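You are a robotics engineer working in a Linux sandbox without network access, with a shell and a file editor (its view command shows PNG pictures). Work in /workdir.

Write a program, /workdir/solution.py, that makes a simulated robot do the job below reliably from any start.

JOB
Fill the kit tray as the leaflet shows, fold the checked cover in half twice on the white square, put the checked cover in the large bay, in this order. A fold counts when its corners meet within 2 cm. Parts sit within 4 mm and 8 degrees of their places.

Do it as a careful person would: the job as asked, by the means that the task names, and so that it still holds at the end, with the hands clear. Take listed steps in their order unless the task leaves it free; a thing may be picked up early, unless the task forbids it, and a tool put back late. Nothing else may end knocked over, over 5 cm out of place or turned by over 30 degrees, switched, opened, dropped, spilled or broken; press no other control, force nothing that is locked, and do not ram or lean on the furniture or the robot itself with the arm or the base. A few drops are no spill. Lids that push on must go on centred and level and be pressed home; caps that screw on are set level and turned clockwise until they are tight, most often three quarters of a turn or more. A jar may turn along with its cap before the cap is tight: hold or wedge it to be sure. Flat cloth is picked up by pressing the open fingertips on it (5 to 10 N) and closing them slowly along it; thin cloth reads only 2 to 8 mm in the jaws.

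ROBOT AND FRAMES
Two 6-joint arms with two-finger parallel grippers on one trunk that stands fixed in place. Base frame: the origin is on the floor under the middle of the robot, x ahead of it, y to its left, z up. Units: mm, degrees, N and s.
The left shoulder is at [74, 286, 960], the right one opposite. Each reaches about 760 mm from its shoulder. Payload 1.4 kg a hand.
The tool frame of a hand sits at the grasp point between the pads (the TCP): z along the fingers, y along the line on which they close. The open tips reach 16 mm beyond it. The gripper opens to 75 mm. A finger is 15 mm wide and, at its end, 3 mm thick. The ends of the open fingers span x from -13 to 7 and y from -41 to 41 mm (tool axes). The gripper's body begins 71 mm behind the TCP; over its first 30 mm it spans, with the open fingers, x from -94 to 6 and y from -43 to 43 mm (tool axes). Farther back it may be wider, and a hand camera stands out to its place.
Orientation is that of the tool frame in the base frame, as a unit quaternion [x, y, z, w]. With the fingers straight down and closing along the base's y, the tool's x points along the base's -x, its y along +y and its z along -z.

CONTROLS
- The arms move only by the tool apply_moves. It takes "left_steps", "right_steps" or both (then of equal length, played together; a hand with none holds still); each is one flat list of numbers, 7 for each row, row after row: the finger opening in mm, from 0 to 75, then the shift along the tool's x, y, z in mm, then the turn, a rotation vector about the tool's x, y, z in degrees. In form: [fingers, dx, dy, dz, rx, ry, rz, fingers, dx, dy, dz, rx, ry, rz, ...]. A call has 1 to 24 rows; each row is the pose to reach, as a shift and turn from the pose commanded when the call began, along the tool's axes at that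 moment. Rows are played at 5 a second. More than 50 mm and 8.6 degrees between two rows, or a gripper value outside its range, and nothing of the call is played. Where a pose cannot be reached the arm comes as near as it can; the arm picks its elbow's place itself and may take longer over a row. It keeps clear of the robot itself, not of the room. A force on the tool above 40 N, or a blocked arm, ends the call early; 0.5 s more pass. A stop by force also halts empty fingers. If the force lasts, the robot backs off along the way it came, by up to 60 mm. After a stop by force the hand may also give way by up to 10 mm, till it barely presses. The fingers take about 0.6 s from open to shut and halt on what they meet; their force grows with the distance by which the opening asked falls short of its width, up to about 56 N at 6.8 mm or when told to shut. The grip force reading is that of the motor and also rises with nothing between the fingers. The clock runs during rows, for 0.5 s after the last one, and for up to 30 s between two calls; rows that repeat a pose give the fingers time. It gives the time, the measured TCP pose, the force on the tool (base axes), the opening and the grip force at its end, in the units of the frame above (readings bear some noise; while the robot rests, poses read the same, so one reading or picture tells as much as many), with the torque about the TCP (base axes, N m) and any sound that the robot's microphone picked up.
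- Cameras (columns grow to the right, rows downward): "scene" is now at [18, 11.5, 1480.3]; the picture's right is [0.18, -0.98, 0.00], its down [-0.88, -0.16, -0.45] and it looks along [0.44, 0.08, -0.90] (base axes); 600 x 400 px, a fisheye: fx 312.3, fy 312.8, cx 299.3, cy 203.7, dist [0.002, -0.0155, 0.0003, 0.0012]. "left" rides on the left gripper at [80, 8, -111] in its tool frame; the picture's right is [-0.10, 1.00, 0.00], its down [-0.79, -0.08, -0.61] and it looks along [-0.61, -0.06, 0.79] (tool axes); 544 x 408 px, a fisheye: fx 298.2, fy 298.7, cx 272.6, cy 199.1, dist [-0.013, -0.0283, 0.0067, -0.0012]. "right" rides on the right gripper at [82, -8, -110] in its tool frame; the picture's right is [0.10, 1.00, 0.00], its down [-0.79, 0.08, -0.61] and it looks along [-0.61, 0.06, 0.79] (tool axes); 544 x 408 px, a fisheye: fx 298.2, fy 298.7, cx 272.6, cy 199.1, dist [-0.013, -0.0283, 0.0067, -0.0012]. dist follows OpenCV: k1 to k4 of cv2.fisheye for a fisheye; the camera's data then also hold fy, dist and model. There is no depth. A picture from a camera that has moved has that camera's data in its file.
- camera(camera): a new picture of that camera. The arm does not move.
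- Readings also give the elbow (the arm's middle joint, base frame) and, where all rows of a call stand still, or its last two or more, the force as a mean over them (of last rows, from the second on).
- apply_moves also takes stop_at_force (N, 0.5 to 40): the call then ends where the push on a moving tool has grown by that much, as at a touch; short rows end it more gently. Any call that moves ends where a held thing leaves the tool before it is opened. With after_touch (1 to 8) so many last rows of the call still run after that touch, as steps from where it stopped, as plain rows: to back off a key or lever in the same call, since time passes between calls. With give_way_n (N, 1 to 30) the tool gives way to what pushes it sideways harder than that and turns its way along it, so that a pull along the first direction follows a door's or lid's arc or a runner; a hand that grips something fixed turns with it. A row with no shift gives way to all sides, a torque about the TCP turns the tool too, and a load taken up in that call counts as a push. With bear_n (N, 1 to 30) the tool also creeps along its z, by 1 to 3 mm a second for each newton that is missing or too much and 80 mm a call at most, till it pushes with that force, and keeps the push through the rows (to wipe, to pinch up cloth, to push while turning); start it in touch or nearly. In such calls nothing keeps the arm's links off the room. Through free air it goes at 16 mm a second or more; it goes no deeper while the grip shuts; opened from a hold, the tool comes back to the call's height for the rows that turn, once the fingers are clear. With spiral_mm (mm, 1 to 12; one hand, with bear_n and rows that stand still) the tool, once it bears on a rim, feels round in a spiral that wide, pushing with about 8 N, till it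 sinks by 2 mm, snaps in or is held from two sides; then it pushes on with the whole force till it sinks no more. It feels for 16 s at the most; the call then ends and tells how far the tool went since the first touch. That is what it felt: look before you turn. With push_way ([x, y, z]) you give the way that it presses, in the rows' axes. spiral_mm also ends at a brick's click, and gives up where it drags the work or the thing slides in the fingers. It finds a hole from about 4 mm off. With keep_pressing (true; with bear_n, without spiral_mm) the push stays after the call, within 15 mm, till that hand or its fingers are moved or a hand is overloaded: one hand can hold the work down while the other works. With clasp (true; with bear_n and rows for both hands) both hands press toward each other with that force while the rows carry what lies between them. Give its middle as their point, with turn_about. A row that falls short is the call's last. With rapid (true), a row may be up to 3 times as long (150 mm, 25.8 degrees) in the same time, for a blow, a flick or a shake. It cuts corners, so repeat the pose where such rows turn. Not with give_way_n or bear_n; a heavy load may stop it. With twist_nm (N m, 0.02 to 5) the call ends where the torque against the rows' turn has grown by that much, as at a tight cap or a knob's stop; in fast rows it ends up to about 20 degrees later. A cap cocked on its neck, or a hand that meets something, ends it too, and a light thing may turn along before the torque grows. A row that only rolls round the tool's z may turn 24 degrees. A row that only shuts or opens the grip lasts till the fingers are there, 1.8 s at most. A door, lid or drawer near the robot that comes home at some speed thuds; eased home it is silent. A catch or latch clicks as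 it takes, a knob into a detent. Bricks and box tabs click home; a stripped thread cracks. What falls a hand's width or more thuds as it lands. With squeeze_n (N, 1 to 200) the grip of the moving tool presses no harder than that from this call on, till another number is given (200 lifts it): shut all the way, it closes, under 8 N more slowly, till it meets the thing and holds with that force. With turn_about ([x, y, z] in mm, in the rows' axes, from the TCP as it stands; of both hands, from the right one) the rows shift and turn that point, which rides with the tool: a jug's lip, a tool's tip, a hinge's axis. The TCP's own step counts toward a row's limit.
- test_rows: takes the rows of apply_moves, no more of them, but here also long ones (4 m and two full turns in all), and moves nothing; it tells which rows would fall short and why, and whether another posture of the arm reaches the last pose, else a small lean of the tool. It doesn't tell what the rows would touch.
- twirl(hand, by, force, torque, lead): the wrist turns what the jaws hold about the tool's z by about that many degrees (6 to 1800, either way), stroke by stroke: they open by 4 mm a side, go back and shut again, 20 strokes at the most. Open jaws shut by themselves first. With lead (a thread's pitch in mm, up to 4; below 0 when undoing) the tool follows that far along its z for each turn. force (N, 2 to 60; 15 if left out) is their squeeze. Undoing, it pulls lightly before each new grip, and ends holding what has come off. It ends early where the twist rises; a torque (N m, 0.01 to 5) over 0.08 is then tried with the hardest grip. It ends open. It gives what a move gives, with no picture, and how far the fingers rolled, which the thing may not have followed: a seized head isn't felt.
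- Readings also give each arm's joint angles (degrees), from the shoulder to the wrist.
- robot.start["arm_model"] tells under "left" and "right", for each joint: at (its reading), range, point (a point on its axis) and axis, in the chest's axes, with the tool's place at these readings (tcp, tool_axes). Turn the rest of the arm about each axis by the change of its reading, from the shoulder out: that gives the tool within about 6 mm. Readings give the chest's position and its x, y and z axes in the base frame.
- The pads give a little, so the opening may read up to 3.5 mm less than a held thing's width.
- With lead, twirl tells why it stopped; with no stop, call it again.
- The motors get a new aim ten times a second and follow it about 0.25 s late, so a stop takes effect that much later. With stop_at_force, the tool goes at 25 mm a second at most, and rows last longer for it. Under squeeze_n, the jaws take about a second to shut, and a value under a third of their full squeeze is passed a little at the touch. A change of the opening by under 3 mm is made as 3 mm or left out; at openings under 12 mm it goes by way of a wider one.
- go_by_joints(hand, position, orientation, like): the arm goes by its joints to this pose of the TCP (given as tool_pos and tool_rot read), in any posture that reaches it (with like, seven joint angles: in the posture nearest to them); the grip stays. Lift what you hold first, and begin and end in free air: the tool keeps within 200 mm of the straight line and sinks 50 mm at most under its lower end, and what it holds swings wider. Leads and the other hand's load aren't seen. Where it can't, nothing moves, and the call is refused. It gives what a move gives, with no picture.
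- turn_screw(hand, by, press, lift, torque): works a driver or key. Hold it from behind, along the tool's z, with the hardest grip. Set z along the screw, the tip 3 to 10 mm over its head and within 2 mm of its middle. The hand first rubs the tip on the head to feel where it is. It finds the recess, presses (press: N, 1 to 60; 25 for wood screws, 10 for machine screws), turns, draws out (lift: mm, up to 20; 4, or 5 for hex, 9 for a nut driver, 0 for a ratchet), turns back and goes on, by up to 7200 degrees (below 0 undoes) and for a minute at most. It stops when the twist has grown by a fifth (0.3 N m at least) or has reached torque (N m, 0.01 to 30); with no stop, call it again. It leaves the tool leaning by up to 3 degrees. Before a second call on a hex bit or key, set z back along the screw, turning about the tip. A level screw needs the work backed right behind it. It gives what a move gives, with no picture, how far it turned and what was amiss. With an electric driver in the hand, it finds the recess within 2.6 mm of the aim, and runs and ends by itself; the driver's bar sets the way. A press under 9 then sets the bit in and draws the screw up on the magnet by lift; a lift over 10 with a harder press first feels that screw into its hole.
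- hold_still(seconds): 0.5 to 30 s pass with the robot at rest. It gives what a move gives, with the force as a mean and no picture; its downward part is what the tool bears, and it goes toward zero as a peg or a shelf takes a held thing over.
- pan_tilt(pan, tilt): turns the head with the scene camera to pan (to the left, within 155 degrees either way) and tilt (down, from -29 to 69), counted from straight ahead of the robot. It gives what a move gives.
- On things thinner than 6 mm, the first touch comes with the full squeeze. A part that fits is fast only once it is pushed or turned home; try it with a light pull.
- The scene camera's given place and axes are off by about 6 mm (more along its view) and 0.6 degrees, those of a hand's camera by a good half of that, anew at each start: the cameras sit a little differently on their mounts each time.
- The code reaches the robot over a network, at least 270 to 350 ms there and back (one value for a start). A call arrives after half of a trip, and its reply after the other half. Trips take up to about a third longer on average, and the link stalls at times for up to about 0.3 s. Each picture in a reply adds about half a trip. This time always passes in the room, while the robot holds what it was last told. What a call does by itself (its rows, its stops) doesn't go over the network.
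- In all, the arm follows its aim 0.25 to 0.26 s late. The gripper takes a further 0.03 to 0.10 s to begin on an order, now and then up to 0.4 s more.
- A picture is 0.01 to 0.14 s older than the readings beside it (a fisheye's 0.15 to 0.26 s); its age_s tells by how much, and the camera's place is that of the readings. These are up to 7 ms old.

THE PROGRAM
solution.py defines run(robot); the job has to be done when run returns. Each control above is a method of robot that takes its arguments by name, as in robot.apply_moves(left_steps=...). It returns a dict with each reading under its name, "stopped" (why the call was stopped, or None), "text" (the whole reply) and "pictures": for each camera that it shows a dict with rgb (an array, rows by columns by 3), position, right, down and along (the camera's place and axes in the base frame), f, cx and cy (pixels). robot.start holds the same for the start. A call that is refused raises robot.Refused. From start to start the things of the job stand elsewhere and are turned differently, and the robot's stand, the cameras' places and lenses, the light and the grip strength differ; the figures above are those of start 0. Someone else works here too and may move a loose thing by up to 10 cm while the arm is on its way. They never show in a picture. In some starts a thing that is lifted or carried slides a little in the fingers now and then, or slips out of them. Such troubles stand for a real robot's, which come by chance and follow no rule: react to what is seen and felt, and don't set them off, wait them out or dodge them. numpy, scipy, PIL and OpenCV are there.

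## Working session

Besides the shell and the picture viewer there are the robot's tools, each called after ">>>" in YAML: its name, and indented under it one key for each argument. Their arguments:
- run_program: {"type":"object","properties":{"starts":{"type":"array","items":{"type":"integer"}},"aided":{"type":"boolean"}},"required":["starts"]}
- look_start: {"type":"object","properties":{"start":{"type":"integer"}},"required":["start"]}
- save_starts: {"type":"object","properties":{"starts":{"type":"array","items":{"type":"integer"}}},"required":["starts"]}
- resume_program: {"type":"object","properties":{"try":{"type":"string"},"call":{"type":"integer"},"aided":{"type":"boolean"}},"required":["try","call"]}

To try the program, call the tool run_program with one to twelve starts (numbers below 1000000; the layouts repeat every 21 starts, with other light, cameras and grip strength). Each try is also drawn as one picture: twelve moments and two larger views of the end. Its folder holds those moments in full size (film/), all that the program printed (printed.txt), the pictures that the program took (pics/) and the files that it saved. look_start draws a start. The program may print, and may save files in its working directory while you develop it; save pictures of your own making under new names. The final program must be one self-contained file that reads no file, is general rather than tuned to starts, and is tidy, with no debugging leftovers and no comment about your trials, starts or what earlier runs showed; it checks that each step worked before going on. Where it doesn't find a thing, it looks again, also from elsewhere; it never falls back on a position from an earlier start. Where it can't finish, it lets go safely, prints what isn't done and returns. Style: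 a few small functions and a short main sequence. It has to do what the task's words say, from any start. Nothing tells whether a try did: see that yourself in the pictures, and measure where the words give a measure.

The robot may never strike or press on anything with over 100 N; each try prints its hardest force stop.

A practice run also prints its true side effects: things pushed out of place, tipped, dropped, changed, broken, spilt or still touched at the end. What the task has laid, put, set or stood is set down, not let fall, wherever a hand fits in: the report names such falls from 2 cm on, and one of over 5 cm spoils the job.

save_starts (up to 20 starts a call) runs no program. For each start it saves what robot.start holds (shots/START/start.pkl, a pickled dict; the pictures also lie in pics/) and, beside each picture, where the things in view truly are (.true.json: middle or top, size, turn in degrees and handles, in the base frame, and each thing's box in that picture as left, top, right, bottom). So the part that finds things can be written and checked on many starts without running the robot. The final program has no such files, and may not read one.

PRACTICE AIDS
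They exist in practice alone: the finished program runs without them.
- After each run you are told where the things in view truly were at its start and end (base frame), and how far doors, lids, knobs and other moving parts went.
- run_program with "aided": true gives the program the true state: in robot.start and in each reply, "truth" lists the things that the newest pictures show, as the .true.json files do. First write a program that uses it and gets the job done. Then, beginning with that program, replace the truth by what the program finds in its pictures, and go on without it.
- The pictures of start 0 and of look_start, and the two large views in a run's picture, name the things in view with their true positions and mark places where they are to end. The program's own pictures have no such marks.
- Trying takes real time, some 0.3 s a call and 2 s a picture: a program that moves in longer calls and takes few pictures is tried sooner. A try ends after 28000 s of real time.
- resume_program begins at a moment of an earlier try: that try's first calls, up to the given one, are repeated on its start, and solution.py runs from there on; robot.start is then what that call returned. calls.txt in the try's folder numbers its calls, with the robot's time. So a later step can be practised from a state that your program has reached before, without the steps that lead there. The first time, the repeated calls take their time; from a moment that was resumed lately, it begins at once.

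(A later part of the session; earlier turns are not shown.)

```bash
cd /workdir; cat src/c_parts.py src/e_arm.py src/f_calibrate.py
```

```text
# ---------------------------------------------------------------- finding the parts

def tinted(view, hue, width, least):
    """How much each pixel has this hue, and at least this strength of it; the table's red sets the white balance."""
    table = table_red(view)
    red, blue = view.red - np.median(view.red[table]) + 0.39, view.blue - np.median(view.blue[table]) - 0.055
    off = wrap(np.degrees(np.arctan2(blue, red)) - hue) / width
    return (np.exp(-off ** 4) * np.clip((np.hypot(red, blue) - least) / 0.12, 0, 1) * (view.light > 35)).astype(np.float32)


def ring(radius, height, degrees):
    return [(radius * np.cos(a), radius * np.sin(a), height) for a in np.radians(degrees)]


def toward(view, feet, ups):
    """Axes for parts that stand on feet: z along ups, x toward the camera."""
    across = unit(np.cross(ups, view.p - feet))
    return np.stack(np.broadcast_arrays(np.cross(across, ups), across, ups), -1)


class Band:
    """A stretch of one colour on a part. mix weighs red, green and blue so that it is lighter than all around it."""

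    def __init__(self, tint, mix, profile, topped=True):
        self.tint, self.mix, self.topped = tint, np.array(mix, np.float32), topped
        self.surface = np.array([ring(radius, height, range(0, 360, 5)) for height, radius in profile]).reshape(-1, 3)
        (low, wide), (high, narrow) = profile[0], profile[-1]
        levels = [(z, np.interp(z, *np.transpose(profile))) for z in np.linspace(low + 2.5, high - 2.5, 4)]
        self.side = [point for z, radius in levels for point in ring(radius, z, (-55, 0, 55))]
        self.outside = [point for z, radius in levels for point in ring(radius + 4, z, (-90, 90))]
        self.outside += ring(wide + 2, low - 2, (-40, -15, 15, 40))

    def outline(self, view, foot, axes):
        """The band's edges, in the part's own axes."""
        hull = self.surface[cv2.convexHull(view.project(self.surface @ axes.T + foot).astype(np.float32),
                                           returnPoints=False)[:, 0]]
        edges = np.concatenate([straight(a, b, unit((a + b) / 2 - hull.mean(0)), 3.0)[::1 + (norm(b - a) < 6)]
                                for a, b in zip(hull, np.roll(hull, -1, 0))])
        if self.topped:
            return edges
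        high, radius = self.surface[-1, 2], norm(self.surface[-1, :2])
        near = circle((0, 0, high), radius, n=72)[np.r_[-14:15]]
        near[:, 2] = near[:, 0] + 0.2 * UP
        return np.concatenate([edges[edges[:, 0, 2] < high - 2], near])


class Part:
    """A round part. It belongs at seat in the tray, where it is guided from the height entry down."""

    def __init__(self, name, radius, height, seat, entry, grip, bands, labelled=False):
        self.name, self.radius, self.height, self.entry, self.grip, self.bands = name, radius, height, entry, grip, bands
        self.seat = np.array([*seat, FLOOR])
        self.labelled, self.foot, self.up, self.lettering = labelled, None, UP, None

    def post(self):
        top = self.foot + self.height * self.up
        return *self.foot[:2], *top[:2], self.radius, max(self.foot[2], top[2]) - TABLE + self.radius * norm(self.up[:2])

    def shape(self, foot, up):
        """Points round the part's foot and top."""
        side = unit(np.cross(up, [0.3, 0.1, 0.01]))
        rims = [ring(self.radius + 1, height, range(0, 360, 30)) for height in (0, self.height)]
        return np.reshape(rims, (-1, 3)) @ np.array([side, np.cross(up, side), up]) + foot

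    def match(self, view, feet, ups=UP, usable=1.0):
        """How well the part's colours fit the picture, from 0 to 1, if it stands on each of feet."""
        axes = toward(view, feet, ups).swapaxes(-1, -2)

        def share(likeness, points):
            return sample(blur(likeness * usable, 0.6), view.project(feet[:, None] + np.array(points) @ axes)).mean(1)
        bands = [(band, tinted(view, *band.tint)) for band in self.bands if band.tint]
        sides = np.mean([share(likeness, band.side) - share(likeness, band.outside) for band, likeness in bands], 0)
        top = share(np.maximum(bands[0][1], white(view)), ring(0.6 * self.radius, self.height - 2, range(30, 360, 60)))
        beyond = share(bands[0][1], ring(self.radius + 4, self.height + 3, (140, 180, 220)))
        return sides * (0.5 + 0.5 * top - 0.3 * beyond)

    def fit(self, view, foot, up, ways, spans=(7, 5, 3, 2, 2)):
        """Fit the part's edges. ways holds shifts and turns as big as they may be. Gives foot, up and the count that fit."""
        axes = toward(view, foot, up)
        outlines = [band.outline(view, foot, axes) for band in self.bands]
        shades = [(view.soft @ band.mix / 100, len(outline)) for band, outline in zip(self.bands, outlines)]
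        edges, ways = (np.concatenate(outlines) - self.grip * UP) @ axes.T, np.array(ways, float)

        def model(x):
            return view.own(edges @ turn(x @ ways[:, 3:]).T + foot + self.grip * up + x @ ways[:, :3])
        x, good, _ = fit_outline(view, shades, model, np.ones(len(ways)), spans, unhidden(view))
        leant = turn(x @ ways[:, 3:]) @ up
        return foot + x @ ways[:, :3] + self.grip * (up - leant), leant, good.sum()


def covered(view, points):
    """The pixels behind the convex shape that the points span."""
    hull = cv2.convexHull(view.project(points).astype(np.int32))
    return cv2.fillConvexPoly(np.zeros(view.light.shape, np.uint8), hull, 1) > 0


def patch(middle, reach, step):
    """A level grid of points round middle."""
    offsets = np.arange(-reach, reach + 0.01, step)
    return middle + np.stack(np.meshgrid(offsets, offsets, [0], indexing='ij'), -1).reshape(-1, 3)


def read_label(view, top):
    """The heading along which the lettering on the tin's lid runs."""
    rows, columns = np.mgrid[-24:25, -68:69] / 4
    green = np.log(view.rgb[..., 1] + 10)

    def label(degrees):
        return sample(green, view.project(top + np.stack([columns, -rows, 0 * rows], -1) @ about(2, degrees).T))
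    word = cv2.putText(np.zeros((32, 122), np.float32), 'BUTTONS', (0, 26), cv2.FONT_HERSHEY_SIMPLEX, 1, 1, 3)
    word = blur(cv2.resize(word, (112, 24)), 1.5)
    axis = max(range(180), key=lambda degrees: label(degrees).mean())
    return min((axis, axis - 180), key=lambda d: cv2.matchTemplate(label(d)[6:-6], word, cv2.TM_CCOEFF_NORMED).min())


def spool(name, hue, mix, radius, height, seat):
    return Part(name, radius, height, seat, PEG_TOP, height - 14,
                [Band((hue, 22, 0.1), mix, [(2.5, radius - 1), (height - 4.5, radius - 1)], topped=False),
                 Band(None, mix, [(height - 0.01, radius - 2.3), (height, radius - 2.3)])])


def kit():
    """The parts, in the order of the leaflet's steps."""
    dome = [(28, 22.8), (31, 23.3), (35, 22.4), (39, 20), (43, 15), (45, 8)]
    return [spool('pink spool', 30, (0.5, -2, 1.5), 17, 56, PEGS[0]),
            spool('teal spool', 172, (-1.5, 0.75, 0.75), 17, 56, PEGS[1]),
            Part('needle tube', 11.3, 58, CUPS[0][0], CUP_TOP, 42,
                 [Band((235, 25, 0.15), (-1, 1.3, -0.3), [(0, 11.15), (56, 11.15), (57.5, 9.7)])]),
            spool('braid reel', 276, (0.1, 0.9, -1), 25, 40, PEGS[2]),
            Part('pincushion', 24, 45, CUPS[1][0], CUP_TOP, 24,
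                 [Band((-7, 22, 0.48), (0.15, -0.3, 0.15), dome),
                  Band((303, 20, 0.15), (-0.6, 2, -1.4), [(0, 24), (27, 24), (28, 23)], topped=False)]),
            Part('button tin', 22, 40, CUPS[2][0], CUP_TOP, 28,
                 [Band((64, 20, 0.15), (-0.3, -0.7, 1), [(29, 22), (39, 22), (40, 21)])], labelled=True)]


# ---------------------------------------------------------------- the arms

SLACK = np.array([0.145, 0.055, 0.015, 0.03, 0.06, 0.05])
STIFFNESS = np.array([1.25, 1.25, 1.25, 0.18, 0.18, 0.18])  # N m per degree
# Joint offsets, shoulder shift, shoulder lean, sag and the camera's turn on its mount: as is usual, and how unsure.
USUAL_ERRORS = np.array([0] * 9 + [-0.1, -0.9] + [0.6] * 4 + [0] * 3, float)
ERROR_SPREAD = np.array([1, 1, 1, 3.5, 3.5, 3.5] + [15, 12, 5] + [0.35, 0.5] + [0.2] * 4 + [0.3] * 3)


def sag(q, errors):
    """How far each link truly stands from its motor's angle."""
    elbow, wrist, p, r = links(q)
    out = unit(wrist * [1, 1, 0])
    hand = p + r @ [-44, 0, -90]
    pitched = about(2, q[..., 0]) @ about(1, q[..., 1:4].sum(-1) - 180)
    arm = hand - wrist + 74 * pitched[..., 2]
    load = np.zeros(q.shape)
    load[..., 1] = dot(0.25 * elbow + 0.4 * wrist + 0.35 * hand, out) / 400
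    load[..., 2] = dot(0.55 * wrist + 0.45 * hand - elbow, out) / 300
    load[..., 3] = dot(hand - wrist, out) / 100
    load[..., 4] = (arm[..., 0] * pitched[..., 1, 0] - arm[..., 1] * pitched[..., 0, 0]) / 100
    return errors[:6] + load * [0, *errors[11:15], 0]


def strain(q, force):
    """How far beyond q the soft joints have to be aimed for the fingertips to push with this force."""
    _, _, p, r = links(q + np.degrees(0.001) * np.eye(7, 6))
    tips = p + 15 * r[..., 2]
    return (tips[:6] - tips[6]) @ force / STIFFNESS


class Arm:
    """One arm. q holds its joint angles as read; poses are true ones, by the calibration in errors and mount."""

    def __init__(self, robot, side, bench):
        self.robot, self.side, self.bench, self.base = robot, side, bench, SHOULDER[side]
        bench.arms.append(self)
        self.load = np.zeros((0, 4))
        self.errors = USUAL_ERRORS.copy()
        self.lag = np.zeros((2, 6))
        self.opening, self.q, self.unsure = 75.0, None, True
        self.read(robot.start)
        self.sent = p, r = links(self.q)[2:]
        view = View(robot.start['pictures'][side])
        self.mount = (view.p - self.base - p) @ r, r.T @ view.r

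    def read(self, reply):
        self.reply = reply
        motors = solve(np.array(reply[self.side + '_tool_pos']) - self.base,
                       Rotation.from_quat(reply[self.side + '_tool_rot']).as_matrix())
        self.q = motors if self.q is None else np.clip(self.q, motors - SLACK, motors + SLACK)
        self.width = reply[self.side + '_width']
        self.force = np.array(reply[self.side + '_wrist_force'])

    def pose(self, q=None):
        q = self.q if q is None else q
        p, r = links(q + sag(q, self.errors))[2:]
        lean = about(0, self.errors[9]) @ about(1, self.errors[10])
        return p @ lean.T + self.base + self.errors[6:9], lean @ r

    def angles(self, p, r):
        lean = about(0, self.errors[9]) @ about(1, self.errors[10])
        true = solve((p - self.base - self.errors[6:9]) @ lean, lean.T @ r)
        return true - sag(true - sag(true, self.errors), self.errors)

    def camera_pose(self, q=None):
        p, r = self.pose(q)
        return p + r @ self.mount[0], r @ turn(self.errors[15:]) @ self.mount[1]

    def look(self):
        view = View(self.robot.camera(camera=self.side)['pictures'][self.side])
        view.p, view.r = self.camera_pose()
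        return view

    def line(self, p, r, step=40.0, count=None):
        p0, r0 = self.pose()
        spin = turn_of(r0.T @ r)
        n = count or int(max(1, np.ceil(norm(p - p0) / step), np.ceil(norm(spin) / 6)))
        return [(p0 + (p - p0) * k / n, r0 @ turn(spin * k / n)) for k in range(1, n + 1)]

    def friction(self, q, way):
        """How far ahead of q each joint has to be aimed to move that way."""
        reach = norm(links(q)[2][:2])
        half = np.array([0.4, 0.42 + 0.00225 * reach, 0.87, 0.82, 0.82, 0.79])
        learnt = np.where(way > 0, self.lag[0], np.where(way < 0, self.lag[1], self.lag.mean(0)))
        return way * (half + SLACK) - [0, 0.15, 0.25, 0, 0, 0] + learnt

    def aims(self, path):
        """The joint angles to command so that the joints, which stick, follow the path."""
        held, ways = self.q, []
        for q in path:
            ways.append(np.sign(q - held) * (abs(q - held) > 0.12))
            held = np.where(ways[-1] != 0, q, held)
        for order in (1, -1):
            last = np.zeros(6)
            for way in ways[::order]:
                last = way[:] = np.where(way != 0, way, last)
        self.way = ways[-1]
        return [q + self.friction(q, way) for q, way in zip(path, ways)]

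    def follow(self, path, opening=None, rest=1, learn=True, **options):
        aims = self.aims(path)
        play({self: aims + aims[-1:] * rest}, {self: opening}, **options)
        if learn:
            miss = np.clip(path[-1] - self.q, -0.8, 0.8)
            self.lag[0] += 0.4 * miss * (self.way > 0)
            self.lag[1] += 0.4 * miss * (self.way < 0)

    def move(self, p, r, step=40.0, **options):
        self.follow([self.angles(*pose) for pose in self.line(p, r, step)], **options)

    def nudge(self, path, opening=None, rest=2):
        """Follow a short path so that the joints which stay, or go on the same way, keep their strain."""
        aim, step = solve(*self.sent), path[-1] - self.q
        way = np.sign(step) * (abs(step) > 0.06)
        fresh = self.friction(self.q, way) - 0.1 * way
        pull = np.where(way * (aim - self.q - fresh) > -0.3, aim - self.q, fresh)
        ramp = np.linspace(aim, self.q + pull, int(abs(self.q + pull - aim).max() / 0.4) + 2)[1:]
        play({self: [*ramp, *(q + pull for q in path + path[-1:] * rest)]}, {self: opening})

    def shift(self, by, step=2.0):
        p, r = self.pose()
        qs = self.angles(p + np.linspace(0, 1, int(norm(by) / step) + 2)[:, None] * by, r)
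        self.nudge(list(qs[1:] - qs[0] + self.q))

    def steer(self, point, goal, within=0.5, tries=3):
        """Bring a point of the tool over or under goal by the wrist alone, which makes the finest steps."""
        for _ in range(tries):
            p, r = self.pose(self.q + np.eye(3, 6, 3) * [1, 1, 1, 1, 1, 0])
            misses = (p + r @ point - goal) * [1, 1, 0.2]
            if norm(misses[2, :2]) < within:
                break
            turns = np.linalg.lstsq((misses[:2] - misses[2]).T, -misses[2], rcond=None)[0]
            self.nudge([self.q + np.pad(np.clip(turns, -3, 3), (3, 1))])

    def balls(self, q, opening=75.0, true=True):
        """Balls that cover hand and forearm: where they truly are, or where the robot's controller takes them to be."""
        elbow, wrist, p, r = links(q)
        p, r = self.pose(q) if true else (p + self.base, r)
        hand = hand_balls(opening)
        forearm = [(*(self.base + wrist + (elbow - wrist) * k), 45) for k in (0, 0.25, 0.5, 0.75)]
        return np.concatenate([np.column_stack([hand[:, :3] @ r.T + p, hand[:, 3]]), forearm])

    def room(self, q, opening=None, but=None):
        """How far the arm, with its load, stays from the things on the table at the joint angles q."""
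        p, r = self.pose(q)
        load = np.column_stack([self.load[:, :3] @ r.T + p, self.load[:, 3]])
        balls = self.balls(q, self.opening if opening is None else opening)
        return self.bench.clearance(np.concatenate([balls, load]), but)

    def apart(self, q):
        """How far the arm stays from the other one at the joint angles q."""
        return min(gap_between(self.balls(q), arm.balls(arm.q)) for arm in self.bench.arms if arm is not self)

    def reaches(self, q, margin=3.0):
        """Whether the joints can take these angles, clear of the robot's own body."""
        if not in_range(q, margin):
            return False
        x, y, z, radii = self.balls(q, true=False).T
        ledge, shoulder = np.max([x - 172, z - 862, abs(y) - 465], 0), np.hypot(x - 60, abs(y) - 300) - 60
        return bool((np.minimum(ledge, shoulder) > radii).all())

    def raised(self, q):
        """The same hand, higher up and not far out."""
        p, r = self.pose(q)
        out = (p - self.base) * [1, 1, 0]
        p = self.base + unit(out) * np.clip(norm(out), 300, 400) + UP * (max(p[2], TABLE + 190) - self.base[2])
        return np.clip(self.angles(p, r), LOWEST + 5, HIGHEST - 5)

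    def travel(self, q, rest=1, **options):
        """Go to the joint angles q by the shortest of some ways that keeps clear of the things on the table."""
        if self.unsure:
            self.reset_aim()
        up, over = self.raised(self.q), self.raised(q)

        def room(x):
            return min(self.room(x), self.apart(x))
        wanted = min(30, room(self.q) - 2, room(q) - 2)
        ways = []
        for stops in ([q], [over, q], [up, q], [up, over, q]):
            path = [self.q]
            for stop in stops:
                path += list(np.linspace(path[-1], stop, int(abs(stop - path[-1]).max() / 4) + 2)[1:])
            ways.append((min(room(x) - 20 * (not self.reaches(x, -3)) for x in path[1:]), path[1:]))
            if ways[-1][0] >= wanted:
                break
        self.follow(max(ways, key=lambda way: way[0])[1], rest=rest, **options)

    def park(self):
        side = np.sign(self.base[1])
        q = self.angles(np.array([240, 610 * side, 990]), facing(50 * side, 12))
        if abs(q - self.q).max() > 4:
            self.travel(q)

    def settle(self, p, r, within=0.8, tries=4, **options):
        """Move to the pose, and again while the joints stick too far from it."""
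        for _ in range(tries):
            self.move(p, r, rest=2, **options)
            if norm(self.pose()[0] - p) < within or self.reply['stopped']:
                break

    def reset_aim(self):
        """Command the pose that the arm is in, so that it is known again what the next rows count from."""
        self.sent = p, r = links(self.q)[2:]
        self.unsure = False
        try:
            self.read(self.robot.go_by_joints(hand=self.side, position=(p + self.base).tolist(),
                                              orientation=Rotation.from_matrix(r).as_quat().tolist(),
                                              like=list(self.reply[self.side + '_joint angles'])))
        except self.robot.Refused:
            pass


def play(aims, openings, **options):
    """Send the arms' aims, of equal count, as rows; steps that are too long for a row are divided."""
    arms = list(aims)
    rows = {arm: [] for arm in arms}
    last = {arm: arm.sent for arm in arms}
    for k in range(len(aims[arms[0]])):
        goal = {arm: links(aims[arm][k])[2:] for arm in arms}
        spin = {arm: turn_of(last[arm][1].T @ goal[arm][1]) for arm in arms}
        n = int(max(max(norm(goal[arm][0] - last[arm][0]) / 49, norm(spin[arm]) / 8.4) for arm in arms)) + 1
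        for arm in arms:
            opening = openings.get(arm)
            if opening is not None:
                arm.opening = float(opening[min(k, len(opening) - 1)] if np.ndim(opening) else opening)
            p, r = last[arm]
            rows[arm] += [(p + (goal[arm][0] - p) * i / n, r @ turn(spin[arm] * i / n), arm.opening)
                          for i in range(1, n + 1)]
        last = goal
    for first in range(0, len(rows[arms[0]]), 24):
        steps = {}
        for arm in arms:
            p0, r0 = arm.sent
            chunk = rows[arm][first:first + 24]
            steps[arm.side + '_steps'] = [float(x) for p, r, opening in chunk
                                          for x in (opening, *(p - p0) @ r0, *turn_of(r0.T @ r))]
            arm.sent = chunk[-1][:2]
        reply = arms[0].robot.apply_moves(**steps, **options)
        for arm in arms:
            arm.read(reply)
            if reply['stopped']:
                arm.sent, arm.unsure = links(arm.q)[2:], True
            elif arm.side + ' hand out of reach' in reply['text']:
                arm.reset_aim()
        if reply['stopped']:
            break
    return reply


# ---------------------------------------------------------------- calibration

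def lookouts(arm, tray, count=9):
    """Joint angles, as unlike as can be, from which the hand's camera sees the tray from a safe height."""
    dice = np.random.default_rng(0)
    options = []
    for _ in range(1500):
        r = facing(dice.uniform(-120, 120), dice.uniform(-10, 35)) @ about(0, dice.uniform(-12, 12))
        camera = placed(np.array([0, 50, 20]), tray) - r @ [-0.45, 0, 0.89] * dice.uniform(200, 380)
        p = camera - r @ arm.mount[0]
        farthest = tray[0] + (200 if p[1] < tray[1] - 80 else 110)
        if 875 < p[2] < 1050 and 270 < p[0] < farthest and camera[0] > 220 and camera[2] > 905:
            options.append(arm.angles(p, r))
    options = np.array([q for q in options if in_range(q, 12)])
    scaled = options * [2.5, 1, 1, 0.7, 0.7, 0.4]
    chosen = [norm(scaled - scaled.mean(0)).argmin()]
    while len(chosen) < count:
        chosen.append(norm(scaled[:, None] - scaled[chosen]).min(1).argmax())
    route = [chosen.pop(0)]
    while chosen:
        route.append(chosen.pop(norm(options[chosen] - options[route[-1]]).argmin()))
    return options[route]


def fit_errors(arm, sights, tray):
    """Set the arm's errors so that its camera sees the tray where it did. Gives the misses, in mm."""
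    def misses(errors):
        arm.errors = errors
        rows = []
        for q, (p, r) in sights:
            camera, axes = arm.camera_pose(q)
            rows.append([*camera + axes @ p - at(tray), *5 * turn_of(axes @ r @ about(2, -tray[2]))])
        return np.array(rows)
    fit = least_squares(lambda e: np.concatenate([misses(e).ravel() / 0.7, (e - USUAL_ERRORS) / ERROR_SPREAD]),
                        arm.errors, loss='soft_l1', x_scale=ERROR_SPREAD, ftol=1e-4)
    return norm(misses(fit.x))


def calibrate(arm, tray):
    """Learn the arm's errors and its camera's mount from several looks at the tray. True if they agree."""
    sights, shots = [], []
    for q in lookouts(arm, tray):
        arm.travel(q, rest=3)
        view = arm.look()
        shots.append(view.rgb)
        p, r, share, count = search_tray(view, view.own(at(tray)), view.r.T @ about(2, tray[2]), unhidden(view))
        if share > 0.6 and count > 200:
            sights.append((arm.q, (p, r)))
            fit_errors(arm, sights, tray)
    view.light = blur(np.percentile(shots, 75, axis=0).max(2), 0.7)
    mount, share = fit_mount(view, *arm.mount, 75.0)
    if len(sights) < 6 or share < 0.6:
        return False
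    arm.mount = mount, arm.mount[1]
    return np.sort(fit_errors(arm, sights, tray))[-2] < 3.5
```

```bash
cd /workdir; cat src/g_kit.py exp/common.py exp/clothlib.py exp/kitlib.py exp/p3.py exp/k1.py exp/k4.py exp/k5.py
```

```text
# ---------------------------------------------------------------- planning the way of a part

PAD = np.array([-1.5, 0.0, 7.0])  # where the axis of a held part crosses the pads
TILTS, YAWS = np.r_[0:48:4, 48:58:2], np.arange(-180, 180, 10)
HOVER = 60.0


def grasp_pose(part, foot, r):
    return foot + part.grip * UP - r @ PAD, r


def grasp_costs(arm, part, foot, yaws, gap, tilts=TILTS):
    """How awkward it is to hold the part on foot, by tilt and yaw; endless where the arm cannot."""
    p, r = grasp_pose(part, foot, facing(yaws, tilts[:, None]))
    low, high = arm.angles(p, r), arm.angles(p + HOVER * UP, r)
    costs = (low[..., 4] / 40) ** 2 + (low[..., 5] / 90) ** 2 + (42 / low[..., 2]) ** 4 + ((tilts[:, None] - 12) / 25) ** 2
    costs[~(in_range(low, 4) & in_range(high, 2))] = np.inf
    for k in zip(*np.nonzero(costs < np.inf)):
        room = arm.room(low[k], 2 * part.radius + gap, part)
        costs[k] += 12 / (room + 2) if room > -0.5 and arm.reaches(low[k]) else np.inf
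    return costs


def stopovers(bench, part):
    """Free spots on the table from which the tray is within easy reach, the handiest first."""
    feet = patch(part.foot, 360, 20)
    bare = sample(table_red(bench.view).astype(np.float32), bench.view.project(feet[:, None] + ring(40, 0, range(0, 360, 30))))
    others = [other.foot for other in bench.parts if other.foot is not None and other is not part]
    feet = feet[(bare.min(1) > 0.5) & (cdist(feet, others).min(1) > 90) & (norm(feet - part.foot) > 70)]
    out = np.min([norm((feet - arm.base)[:, :2]) for arm in bench.arms], 0)
    return feet[np.argsort(abs(out - 420) + 0.15 * norm(feet - part.foot))]


def plan_transfer(bench, part):
    """The arm, its hand's turn at the part and at the goal, and that goal: the seat if it can be, else a stopover."""
    spin = 0.0 if part.lettering is None else wrap(bench.tray[2] - 90 - part.lettering)
    picks = {arm: grasp_costs(arm, part, part.foot, YAWS, 20) for arm in bench.arms}
    astray = abs(wrap(YAWS - YAWS[:, None])) * (part.lettering is not None)

    def best(foot, penalty, gap):
        plans = [(np.inf,)]
        for arm, pick in picks.items():
            usable = pick.min(1) < np.inf
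            if usable.any():
                place = grasp_costs(arm, part, foot, YAWS + spin, gap, TILTS[usable])
                costs = pick[usable, :, None] + place[:, None] + penalty
                tilt, here, there = np.unravel_index(costs.argmin(), costs.shape)
                tilt = TILTS[usable][tilt]
                plans.append((costs.min(), arm, facing(YAWS[here], tilt), facing(YAWS[there] + spin, tilt)))
        return min(plans, key=lambda plan: plan[0])
    cost, *direct = best(bench.seat(part) + 4 * UP, 1000 * astray, 8)
    NOTE('plan', None, part=part, cost=cost, plan=direct)
    if cost > P.direct:
        for foot in stopovers(bench, part)[:40]:
            price, *plan = best(foot, astray / 12, 14)
            if price < np.inf:
                return *plan, foot
    if cost > 1000:
        raise Trouble(f'the {part.name} is out of reach')
    return *direct, None


# ---------------------------------------------------------------- moving a part

class Hold:
    """A part in a hand. foot and up are in the tool's axes."""

    def __init__(self, arm, part):
        self.arm, self.part = arm, part
        p, r = arm.pose()
        foot, up = (part.foot - p) @ r, unit(part.up @ r * [1, 0, 1])
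        self.foot, self.up, _ = self.fit(arm.look(), foot * [1, 0, 1], up, [0.5, 0.7, 0.3, 0.3, 0.3, 0], (4, 3, 2, 2))
        part.foot = None

    def fit(self, view, foot, up, spread, spans):
        p, r = self.arm.pose()
        foot, up, count = self.part.fit(view, p + r @ foot, r @ up, np.diag(spread) @ np.kron(np.eye(2), r.T), spans)
        return (foot - p) @ r, up @ r, count

    def measure(self):
        """Look whether the part has slid in the hand. Gives the view; raises Trouble if the part is gone."""
        view, (p, r), part = self.arm.look(), self.arm.pose(), self.part
        slips = np.array(list(product(range(-12, 13, 3), range(-30, 10, 3), range(-40, 41, 8))))
        ups = about(1, slips[:, 2]) @ self.up
        feet = self.foot + part.grip * (self.up - ups) + slips[:, :1] * np.cross([0, 1, 0], self.up) + slips[:, 1:2] * self.up
        scores = part.match(view, p + feet @ r.T, ups @ r.T)
        k = (scores - norm(slips / [40, 80, 120])).argmax()
        if abs(self.arm.width - 2 * part.radius) > 8 or scores[k] < 0.15:
            raise Trouble(f'the {part.name} is not in the hand')
        kept = self.fit(view, self.foot, self.up, [0.02] * 6, (2,))[2]
        slid = self.fit(view, feet[k], ups[k], [2, 0.5, 4, 0.3, 2.5, 0], (7, 5, 3, 2, 2))
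        NOTE('held', self.arm, hold=self, view=view, slid=slid, score=scores[k], kept=kept)
        if slid[2] > 1.15 * kept + 12:
            self.foot, self.up, _ = slid
        self.arm.load = np.pad(part.shape(self.foot, self.up), ((0, 0), (0, 1)))
        return view

    def pose(self, foot, r, up=UP):
        """The tool's pose, turned about like r, that stands the part on foot."""
        axis = np.cross(r @ self.up, up)
        r = turn(unit(axis) * np.degrees(np.arctan2(norm(axis), up @ r @ self.up))) @ r
        return foot - r @ self.foot, r

    def where(self):
        p, r = self.arm.pose()
        return p + r @ self.foot, r @ self.up

    def release(self):
        """Open the fingers a little and draw them up."""
        arm, part, (p, r) = self.arm, self.part, self.arm.pose()
        part.foot, part.up = self.where()
        arm.load = arm.load[:0]
        wide = 2 * part.radius + 8
        arm.follow([arm.q] * 4, wide, learn=False)
        arm.follow([leaning(arm, p + height * UP, r) for height in (2, 6, 12, 20, 30, 45, HOVER)], rest=3, learn=False)


def spot_by_hand(arm, part, reach):
    """Look for the part near its place; the others are looked for too, as they may have been moved."""
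    view, bench = arm.look(), arm.bench
    NOTE('look', arm, part=part, view=view)
    if not bench.spot(view, part, patch(part.foot * [1, 1, 0] + TABLE * UP, reach, 4)):
        raise Trouble(f'the {part.name} is not where it was')
    return view


def take(arm, part, r):
    """Take the part from the table. Gives the hold, or None if what the hand sees calls for a new plan."""
    expected, known, opening = part.foot, part.lettering is not None, min(75.0, 2 * part.radius + 20)
    arm.travel(arm.angles(*grasp_pose(part, part.foot + HOVER * UP, r)), opening=opening, rest=3)
    view = spot_by_hand(arm, part, 120)
    if norm(part.foot - expected) > 15:
        return None
    if part.labelled and not known:
        part.lettering = read_label(view, part.foot + part.height * UP)
        return None
    arm.move(*grasp_pose(part, part.foot + 30 * UP, r), 8, rest=3)
    arm.steer(PAD, part.foot + (part.grip + 30) * UP, 1.5)
    for _ in range(4):
        p, r = arm.pose()
        arm.shift((part.foot + part.grip * UP - p - r @ PAD) * UP, 4)
        arm.steer(PAD, part.foot + part.grip * UP, 1.0)
        spot_by_hand(arm, part, 12)
        p, r = arm.pose()
        if norm(part.foot + part.grip * UP - p - r @ PAD) < 2.5:
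            break
    play({arm: [solve(*arm.sent)] * 6}, {arm: 0.0}, squeeze_n=P.squeeze)
    hold = Hold(arm, part)
    p, r = arm.pose()
    arm.follow([leaning(arm, p + height * UP, r) for height in (2, 5, 10, 18, 30, 45, HOVER)], rest=3, learn=False)
    hold.measure()
    return hold


def see_seat(arm, part, view, hidden):
    """The part's seat and the tray's up, as the hand's camera sees them past the hidden shapes."""
    bench, usable = arm.bench, unhidden(view)
    for shape in hidden + [other.shape(other.foot, other.up) for other in bench.parts if other.foot is not None]:
        if view.own(shape)[:, 2].min() > 20:
            usable &= ~covered(view, shape)
    p, r, share, count = fit_tray(view, view.own(at(bench.tray)), view.r.T @ about(2, bench.tray[2]), (8, 6, 4, 3, 2, 2), usable)
    NOTE('tray', arm, share=share, count=count, off=view.p + view.r @ (p + r @ part.seat) - bench.seat(part), up=view.r @ r[:, 2])
    if share < 0.5 or count < 80:
        raise Trouble('the tray is not where it was')
    return view.p + view.r @ (p + r @ part.seat), view.r @ r[:, 2]


def insert(hold, r):
    """Bring the part over its seat by sight and lower it there. True if it went home."""
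    arm, part = hold.arm, hold.part
    depth = part.entry - FLOOR

    def sight():
        view = hold.measure()
        seat, up = see_seat(arm, part, view, [part.shape(*hold.where())])
        NOTE('off', arm, off=hold.where()[0] - seat, lean=hold.where()[1] - up)
        return seat, up, hold.where()[0] - seat
    arm.travel(leaning(arm, *hold.pose(arm.bench.seat(part) + 70 * UP, r)), rest=3)
    seat, up, off = sight()
    arm.move(*hold.pose(seat + (depth + 10) * up, r, up), 7, rest=3)
    for attempt in range(4):
        for _ in range(4):
            arm.steer(hold.foot, seat + (depth + 6) * up, 0.4)
            rise = (seat + (depth + 3) * up - hold.where()[0])[2]
            if abs(rise) > 1.5:
                arm.shift(rise * up)
                arm.steer(hold.foot, seat + (depth + 3) * up, 0.4)
            seat, up, off = sight()
            if norm(off[:2]) < 0.7:
                break
        arm.shift((1 - off[2]) * up)
        seat, up, off = sight()
        if off[2] < depth / 2:
            return True
    return False


def set_down(hold, foot, r):
    arm = hold.arm
    arm.travel(leaning(arm, *hold.pose(foot + HOVER * UP, r)), rest=3)
    hold.measure()
    arm.move(*hold.pose(foot + 10 * UP, r), 8, rest=3)
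    arm.shift((foot - 2 * UP - hold.where()[0]) * UP)


def transfer(bench, part):
    """Take the part to its seat, or a step toward it. True once it is in its seat."""
    for _ in range(4):
        arm, here, there, stopover = plan_transfer(bench, part)
        for other in bench.arms:
            if other is not arm:
                other.park()
        hold = take(arm, part, here)
        if hold:
            break
    else:
        return False
    home = insert(hold, there) if stopover is None else set_down(hold, stopover, there)
    hold.release()
    part.lettering = None
    NOTE('released', arm, part=part, home=home)
    return home


import pickle, time
np.set_printoptions(precision=1,suppress=True,linewidth=200)
LOG=[]
def save(): pickle.dump(LOG,open('log.pkl','wb'))
def shot(robot,cam,**kw):
    r=robot.camera(camera=cam); LOG.append(dict(side=cam,pic=r['pictures'][cam],truth=r.get('truth'),**kw)); return r
def tlist(r,name): return [t for t in r['truth'] if t['name']==name]
def setup(robot,sides=('right','left'),true_frame=False):
    bench=Bench(robot); arms={s:Arm(robot,s,bench) for s in ('left','right')}
    for A in arms.values(): A.reset_aim(); A.park()
    robot.pan_tilt(pan=0,tilt=60); robot.hold_still(seconds=1)
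    r=shot(robot,'scene',what='first'); v=View(r['pictures']['scene'])
    tray,square,bench.leaflet=scan_table(v)
    x,bench.tray,bench.square=level_head(v,tray,square)
    bench.head_error=x
    T=np.array([*(np.array(tlist(r,'large bay')[0]['top'][:2])+[0,65]),0])
    LOG.append(dict(what='frame',tray=bench.tray,T=T,fix=x,square=bench.square))
    0 and print('tray',bench.tray-T,'square',bench.square[:2]-tlist(r,'white square')[0]['top'][:2],bench.square[2].round(1))
    if true_frame: bench.tray=T
    for s in sides:
        ok=calibrate(arms[s],bench.tray); arms[s].park(); ok or print(s,ok,arms[s].errors)
    return bench,arms,r,T,x
class Spy:
    def __init__(s,robot): s.robot=robot; s.start=robot.start; s.Refused=robot.Refused; s.n=0
    def __getattr__(s,name):
        f=getattr(s.robot,name)
        def call(**kw):
            import inspect
            s.n+=1; r=f(**kw); t=r.get('text','')
            if name!='test_rows' and ('reach' in t or (r.get('stopped') and 'held thing' not in r['stopped']) or 'sound' in t):
                print('##',s.n,'>'.join(x.function for x in inspect.stack()[1:6][::-1]),(r.get('stopped') or '')[:90],[l[-110:] for l in t.split('\n') if 'reach' in l or 'sound' in l])
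            return r
        return call
def save_state(robot,bench,name,**extra):
    robot.hold_still(seconds=.5)
    S=dict(bench={k:v for k,v in bench.__dict__.items() if k not in('robot','arms','parts','view')},parts=[(p.foot,p.up,p.lettering) for p in bench.parts],arms=[{k:v for k,v in A.__dict__.items() if k not in('robot','bench','reply')} for A in bench.arms],extra=extra)
    pickle.dump(S,open(f'state_{name}.pkl','wb')); print('state',name,'at call',robot.n)
def load_state(robot,run,name):
    S=pickle.load(open(f'/workdir/runs/{run}/state_{name}.pkl','rb'))
    bench=Bench(robot); bench.__dict__.update(S['bench']); bench.parts=kit()
    for p,v in zip(bench.parts,S.get('parts',[])): p.foot,p.up,p.lettering=v
    for d in S['arms']:
        A=Arm.__new__(Arm); A.unsure=True; A.__dict__.update(d); A.robot,A.bench=robot,bench; A.read(robot.start); bench.arms.append(A)
    if 'T' in S['extra']: SHIFT[0]=(bench.tray-S['extra']['T'])*[1,1,0]
    return bench,S['extra']
SHIFT=[0]
class P:
    scrape=-1.5; open2=66.; amount2=24.; shift2=5
    aside=0; skew=0; swing=0; short=0; land=14; mid=18; tent_force=14.; inset=76.; outward=0; beyond=0; top=48; inset3=70.; depth3=20.; in3=42.; tilt3=15; gap3=44.; rise3=18; open3=66.; amount3=24.; shift3=11; held=0; first3=12
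    lay=staticmethod(lambda n:[(85,n+75,0),(68,n+12,0),(38,n-18,0),(5,n-50,0),(-25,n-82,5),(75-n+4,20,20),(75-n,14,30)])
    inside=26; outside=12; drop=3.5; lift=60; at=20; behind=26; along=15; pull=15; low=30; gap3=66.; yaw=-3; rise3=15; inset3=62; depth3=22
def truth(robot,tag):
    r=shot(robot,'scene',what=tag); c=tlist(r,'checked cover')
    if not c: return np.zeros((4,3)),None
    return np.array(c[0]['own_corners'])+SHIFT[0],c[0]
def handshot(A,tag):
    return shot(A.robot,A.side,what=tag,campose=A.camera_pose(),pose=A.pose(),width=A.width)
def variant():
    import os
    n=int(open('/tmp/variant').read()) if os.path.exists('/tmp/variant') else 0
    open('/tmp/variant','w').write(str(n+1)); return n
def I(a): return np.round(a).astype(int).tolist()
def stack(k,c=None):
    "x,y of the corners relative to the far right one of the flat cover: top static, inner moved, outer moved"
    d=(k[[1,0,3]]-k[2])[:,:2]
    return '%s max %.0f'%(I(d),norm(k[:,None]-k).max())+(' top %d open %.2f'%(c['top_z']-740,c['lies_open']) if c else '')
def NOTE(tag,A,**kw):
    r=handshot(A,tag); c=tlist(r,'checked cover'); p,R=A.pose(); tip=p+15.5*R[:,2]
    LOG[-1]['kw']=kw
    k=np.array(c[0]['own_corners'])+SHIFT[0] if c else None
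    if tag in('g3','tent3') and c: print(' ',tag,stack(k),end='')
    if tag in('shut2','pulled','over','hang3','laid3') and c: print(' ',tag,A.width,'corners-tip',I((k-tip)[[0,3] if tag in('shut2','pulled') else [0,3,1,2]]),end='')
    if tag in('peek3','in3','on3','held3','shut3'): print(' ',tag,kw.get('w',A.width),stack(k) if c else '',I(k[2]-tip) if c and tag=='shut3' else '')
    if tag=='pinched' and c: print('corner err',I(kw['corner']-k[0]),'swing %.0f cost %.1f'%(kw['swing'],kw['cost']),A.width,end='')
    if tag=='fetched' and c: print(' fetched',A.width,stack(k),I(k[0]-tip))
    if tag=='in': print(' in',I(p-kw['aim'][0]),'lvl %.1f'%kw['level'],end='')
    if 'tilt' in kw: print(' tilt',kw['tilt'],end='')
    if tag=='pulled' and c: print(' goal-k',I((kw['goal']-k[[1,2]])[:,:2]))
def apply(v):
    print(v)
    for k,x in v.items(): setattr(P,k,staticmethod(x) if callable(x) else x)
P.squeeze=25.; P.direct=12
def pic(view): return dict(rgb=view.rgb.astype(np.uint8),position=view.p,right=view.r[:,0],down=view.r[:,1],along=view.r[:,2],f=view.focal[0],fy=view.focal[1],cx=view.centre[0],cy=view.centre[1],dist=view.dist)
_cloth_note=NOTE
def F1(a): return ' '.join('%.1f'%x for x in a)
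def NOTE(tag,A,**kw):
    if tag=='spot':
        if kw['score']<.4: print(' spot',kw['part'].name,'%.2f'%kw['score'],end='')
    elif tag=='plan':
        pl=kw['plan']; print('\n'+kw['part'].name,'cost %.1f'%kw['cost'],*((pl[0].side[0],I([np.degrees(np.arccos(-pl[1][2,2])),heading(pl[1][:,1])-90,heading(pl[2][:,1])-90])) if pl else ()),end='')
    elif tag=='look': LOG.append(dict(what=tag,side=A.side,pic=pic(kw['view']),name=kw['part'].name,foot=kw['part'].foot,pose=A.pose()))
    elif tag=='held':
        h=kw['hold']; LOG.append(dict(what=tag,side=A.side,pic=pic(kw['view']),name=h.part.name,foot=h.where()[0],up=h.where()[1],pose=A.pose(),width=A.width,tray=A.bench.tray,score=kw['score'],kept=kw['kept'],slid=kw['slid'],own=(h.foot,h.up),n=A.robot.n))
        if kw['slid'][2]>1.15*kw['kept']+12: print(' SLIP',F1(kw['slid'][0]-h.foot),'%d>%d'%(kw['kept'],kw['slid'][2]),end='')
    elif tag=='tray': LOG[-1]['trayfit']=kw
    elif tag=='off': LOG[-1]['off']=kw; print(' |',F1(kw['off']),end='')
    elif tag=='released':
        r=handshot(A,tag); LOG[-1]['name']=kw['part'].name; c=[t for t in r['truth'] if t['name'].split()[-1]==kw['part'].name.split()[-1] and 'centre' in t]; c=min(c,key=lambda t:norm(t['centre']-kw['part'].foot)) if c else {}; print(' home',kw['home'],c.get('foot_top_z',[0])[0],c.get('tilt'),end='')
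    else: _cloth_note(tag,A,**kw)
def kitloop(robot,bench):
    for part in bench.parts:
        for _ in range(3):
            try:
                bench.survey()
                if transfer(bench,part): break
            except Trouble as e:
                print(' TROUBLE',e); 
                if any(len(A.load) for A in bench.arms): return
    bench.look(); print('\ncalls',robot.n)
def run(robot):
  try:
    robot=Spy(robot)
    if robot.start['t']>1: bench,X=load_state(robot,STATES[variant()],'ready')
    else:
        bench,arms,r,T,x=setup(robot); SHIFT[0]=(bench.tray-T)*[1,1,0]; save_state(robot,bench,'ready',T=T)
    kitloop(robot,bench)
  finally: save()
STATES=['105_start0','105_start3']
def run(robot):
  try:
    robot=Spy(robot)
    bench,arms,r,T,x=setup(robot); SHIFT[0]=(bench.tray-T)*[1,1,0]
    cover=Cover(bench.look(),bench.square); save_state(robot,bench,'flat',T=T)
    cost,plan=plan_first_fold(bench,cover.corners,side_grips(cover.corners,cover))
    ok=fold_first(bench,plan); cover=Cover(bench.look(),bench.square); k,c=truth(robot,'1done')
    print('fold1',ok,'%.1f'%cost,I((k[[0,1]]-k[[3,2]])[:,:2]),I((k[[0,3]]-k[[1,2]])[:,:2]),cover.sides,'%.2f'%cover.filled,I(cover.middle-at(bench.square))); save_state(robot,bench,'strip',T=T)
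    ok=fold_second(bench,cover); cover=Cover(bench.look(),bench.square); k,c=truth(robot,'2done')
    print('\nfold2',ok,stack(k,c),cover.sides,'%.2f'%cover.filled); save_state(robot,bench,'folded',T=T)
    ok=stow(bench,cover); bench.look(); k,c=truth(robot,'3done')
    print('\nstow',ok,stack(k,c),'in bay',I(np.array(c['centre'])-tlist(LOG[-1],'large bay')[0]['top']))
  finally: save()
VAR=[('059_start9',{}),('059_start1',{}),('059_start2',{}),('059_start6',{})]
def run(robot):
  try:
    name,a=VAR[variant()]; apply(a)
    robot=Spy(robot); bench,ex=load_state(robot,name,'strip')
    cover=Cover(bench.look(),bench.square)
    ok=fold_second(bench,cover); cover=Cover(bench.look(),bench.square); k,c=truth(robot,'2done')
    print('\n=>',ok,stack(k,c),cover.sides,'%.2f'%cover.filled); save_state(robot,bench,'folded',T=ex['T'])
  finally: save()
VAR=[('073_start9',{}),('074_start1',{}),('075_start2',{})]
def run(robot):
  try:
    name,a=VAR[variant()]; apply(a)
    robot=Spy(robot); bench,ex=load_state(robot,name,'folded')
    cover=Cover(bench.look(),bench.square)
    ok=stow(bench,cover); bench.look(); k,c=truth(robot,'3done')
    b=np.array(tlist(LOG[-1],'large bay')[0]['top']); print('\n=>',ok,stack(k,c),'in bay',I(np.array(c['corners'])-b))
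  finally: save()
```

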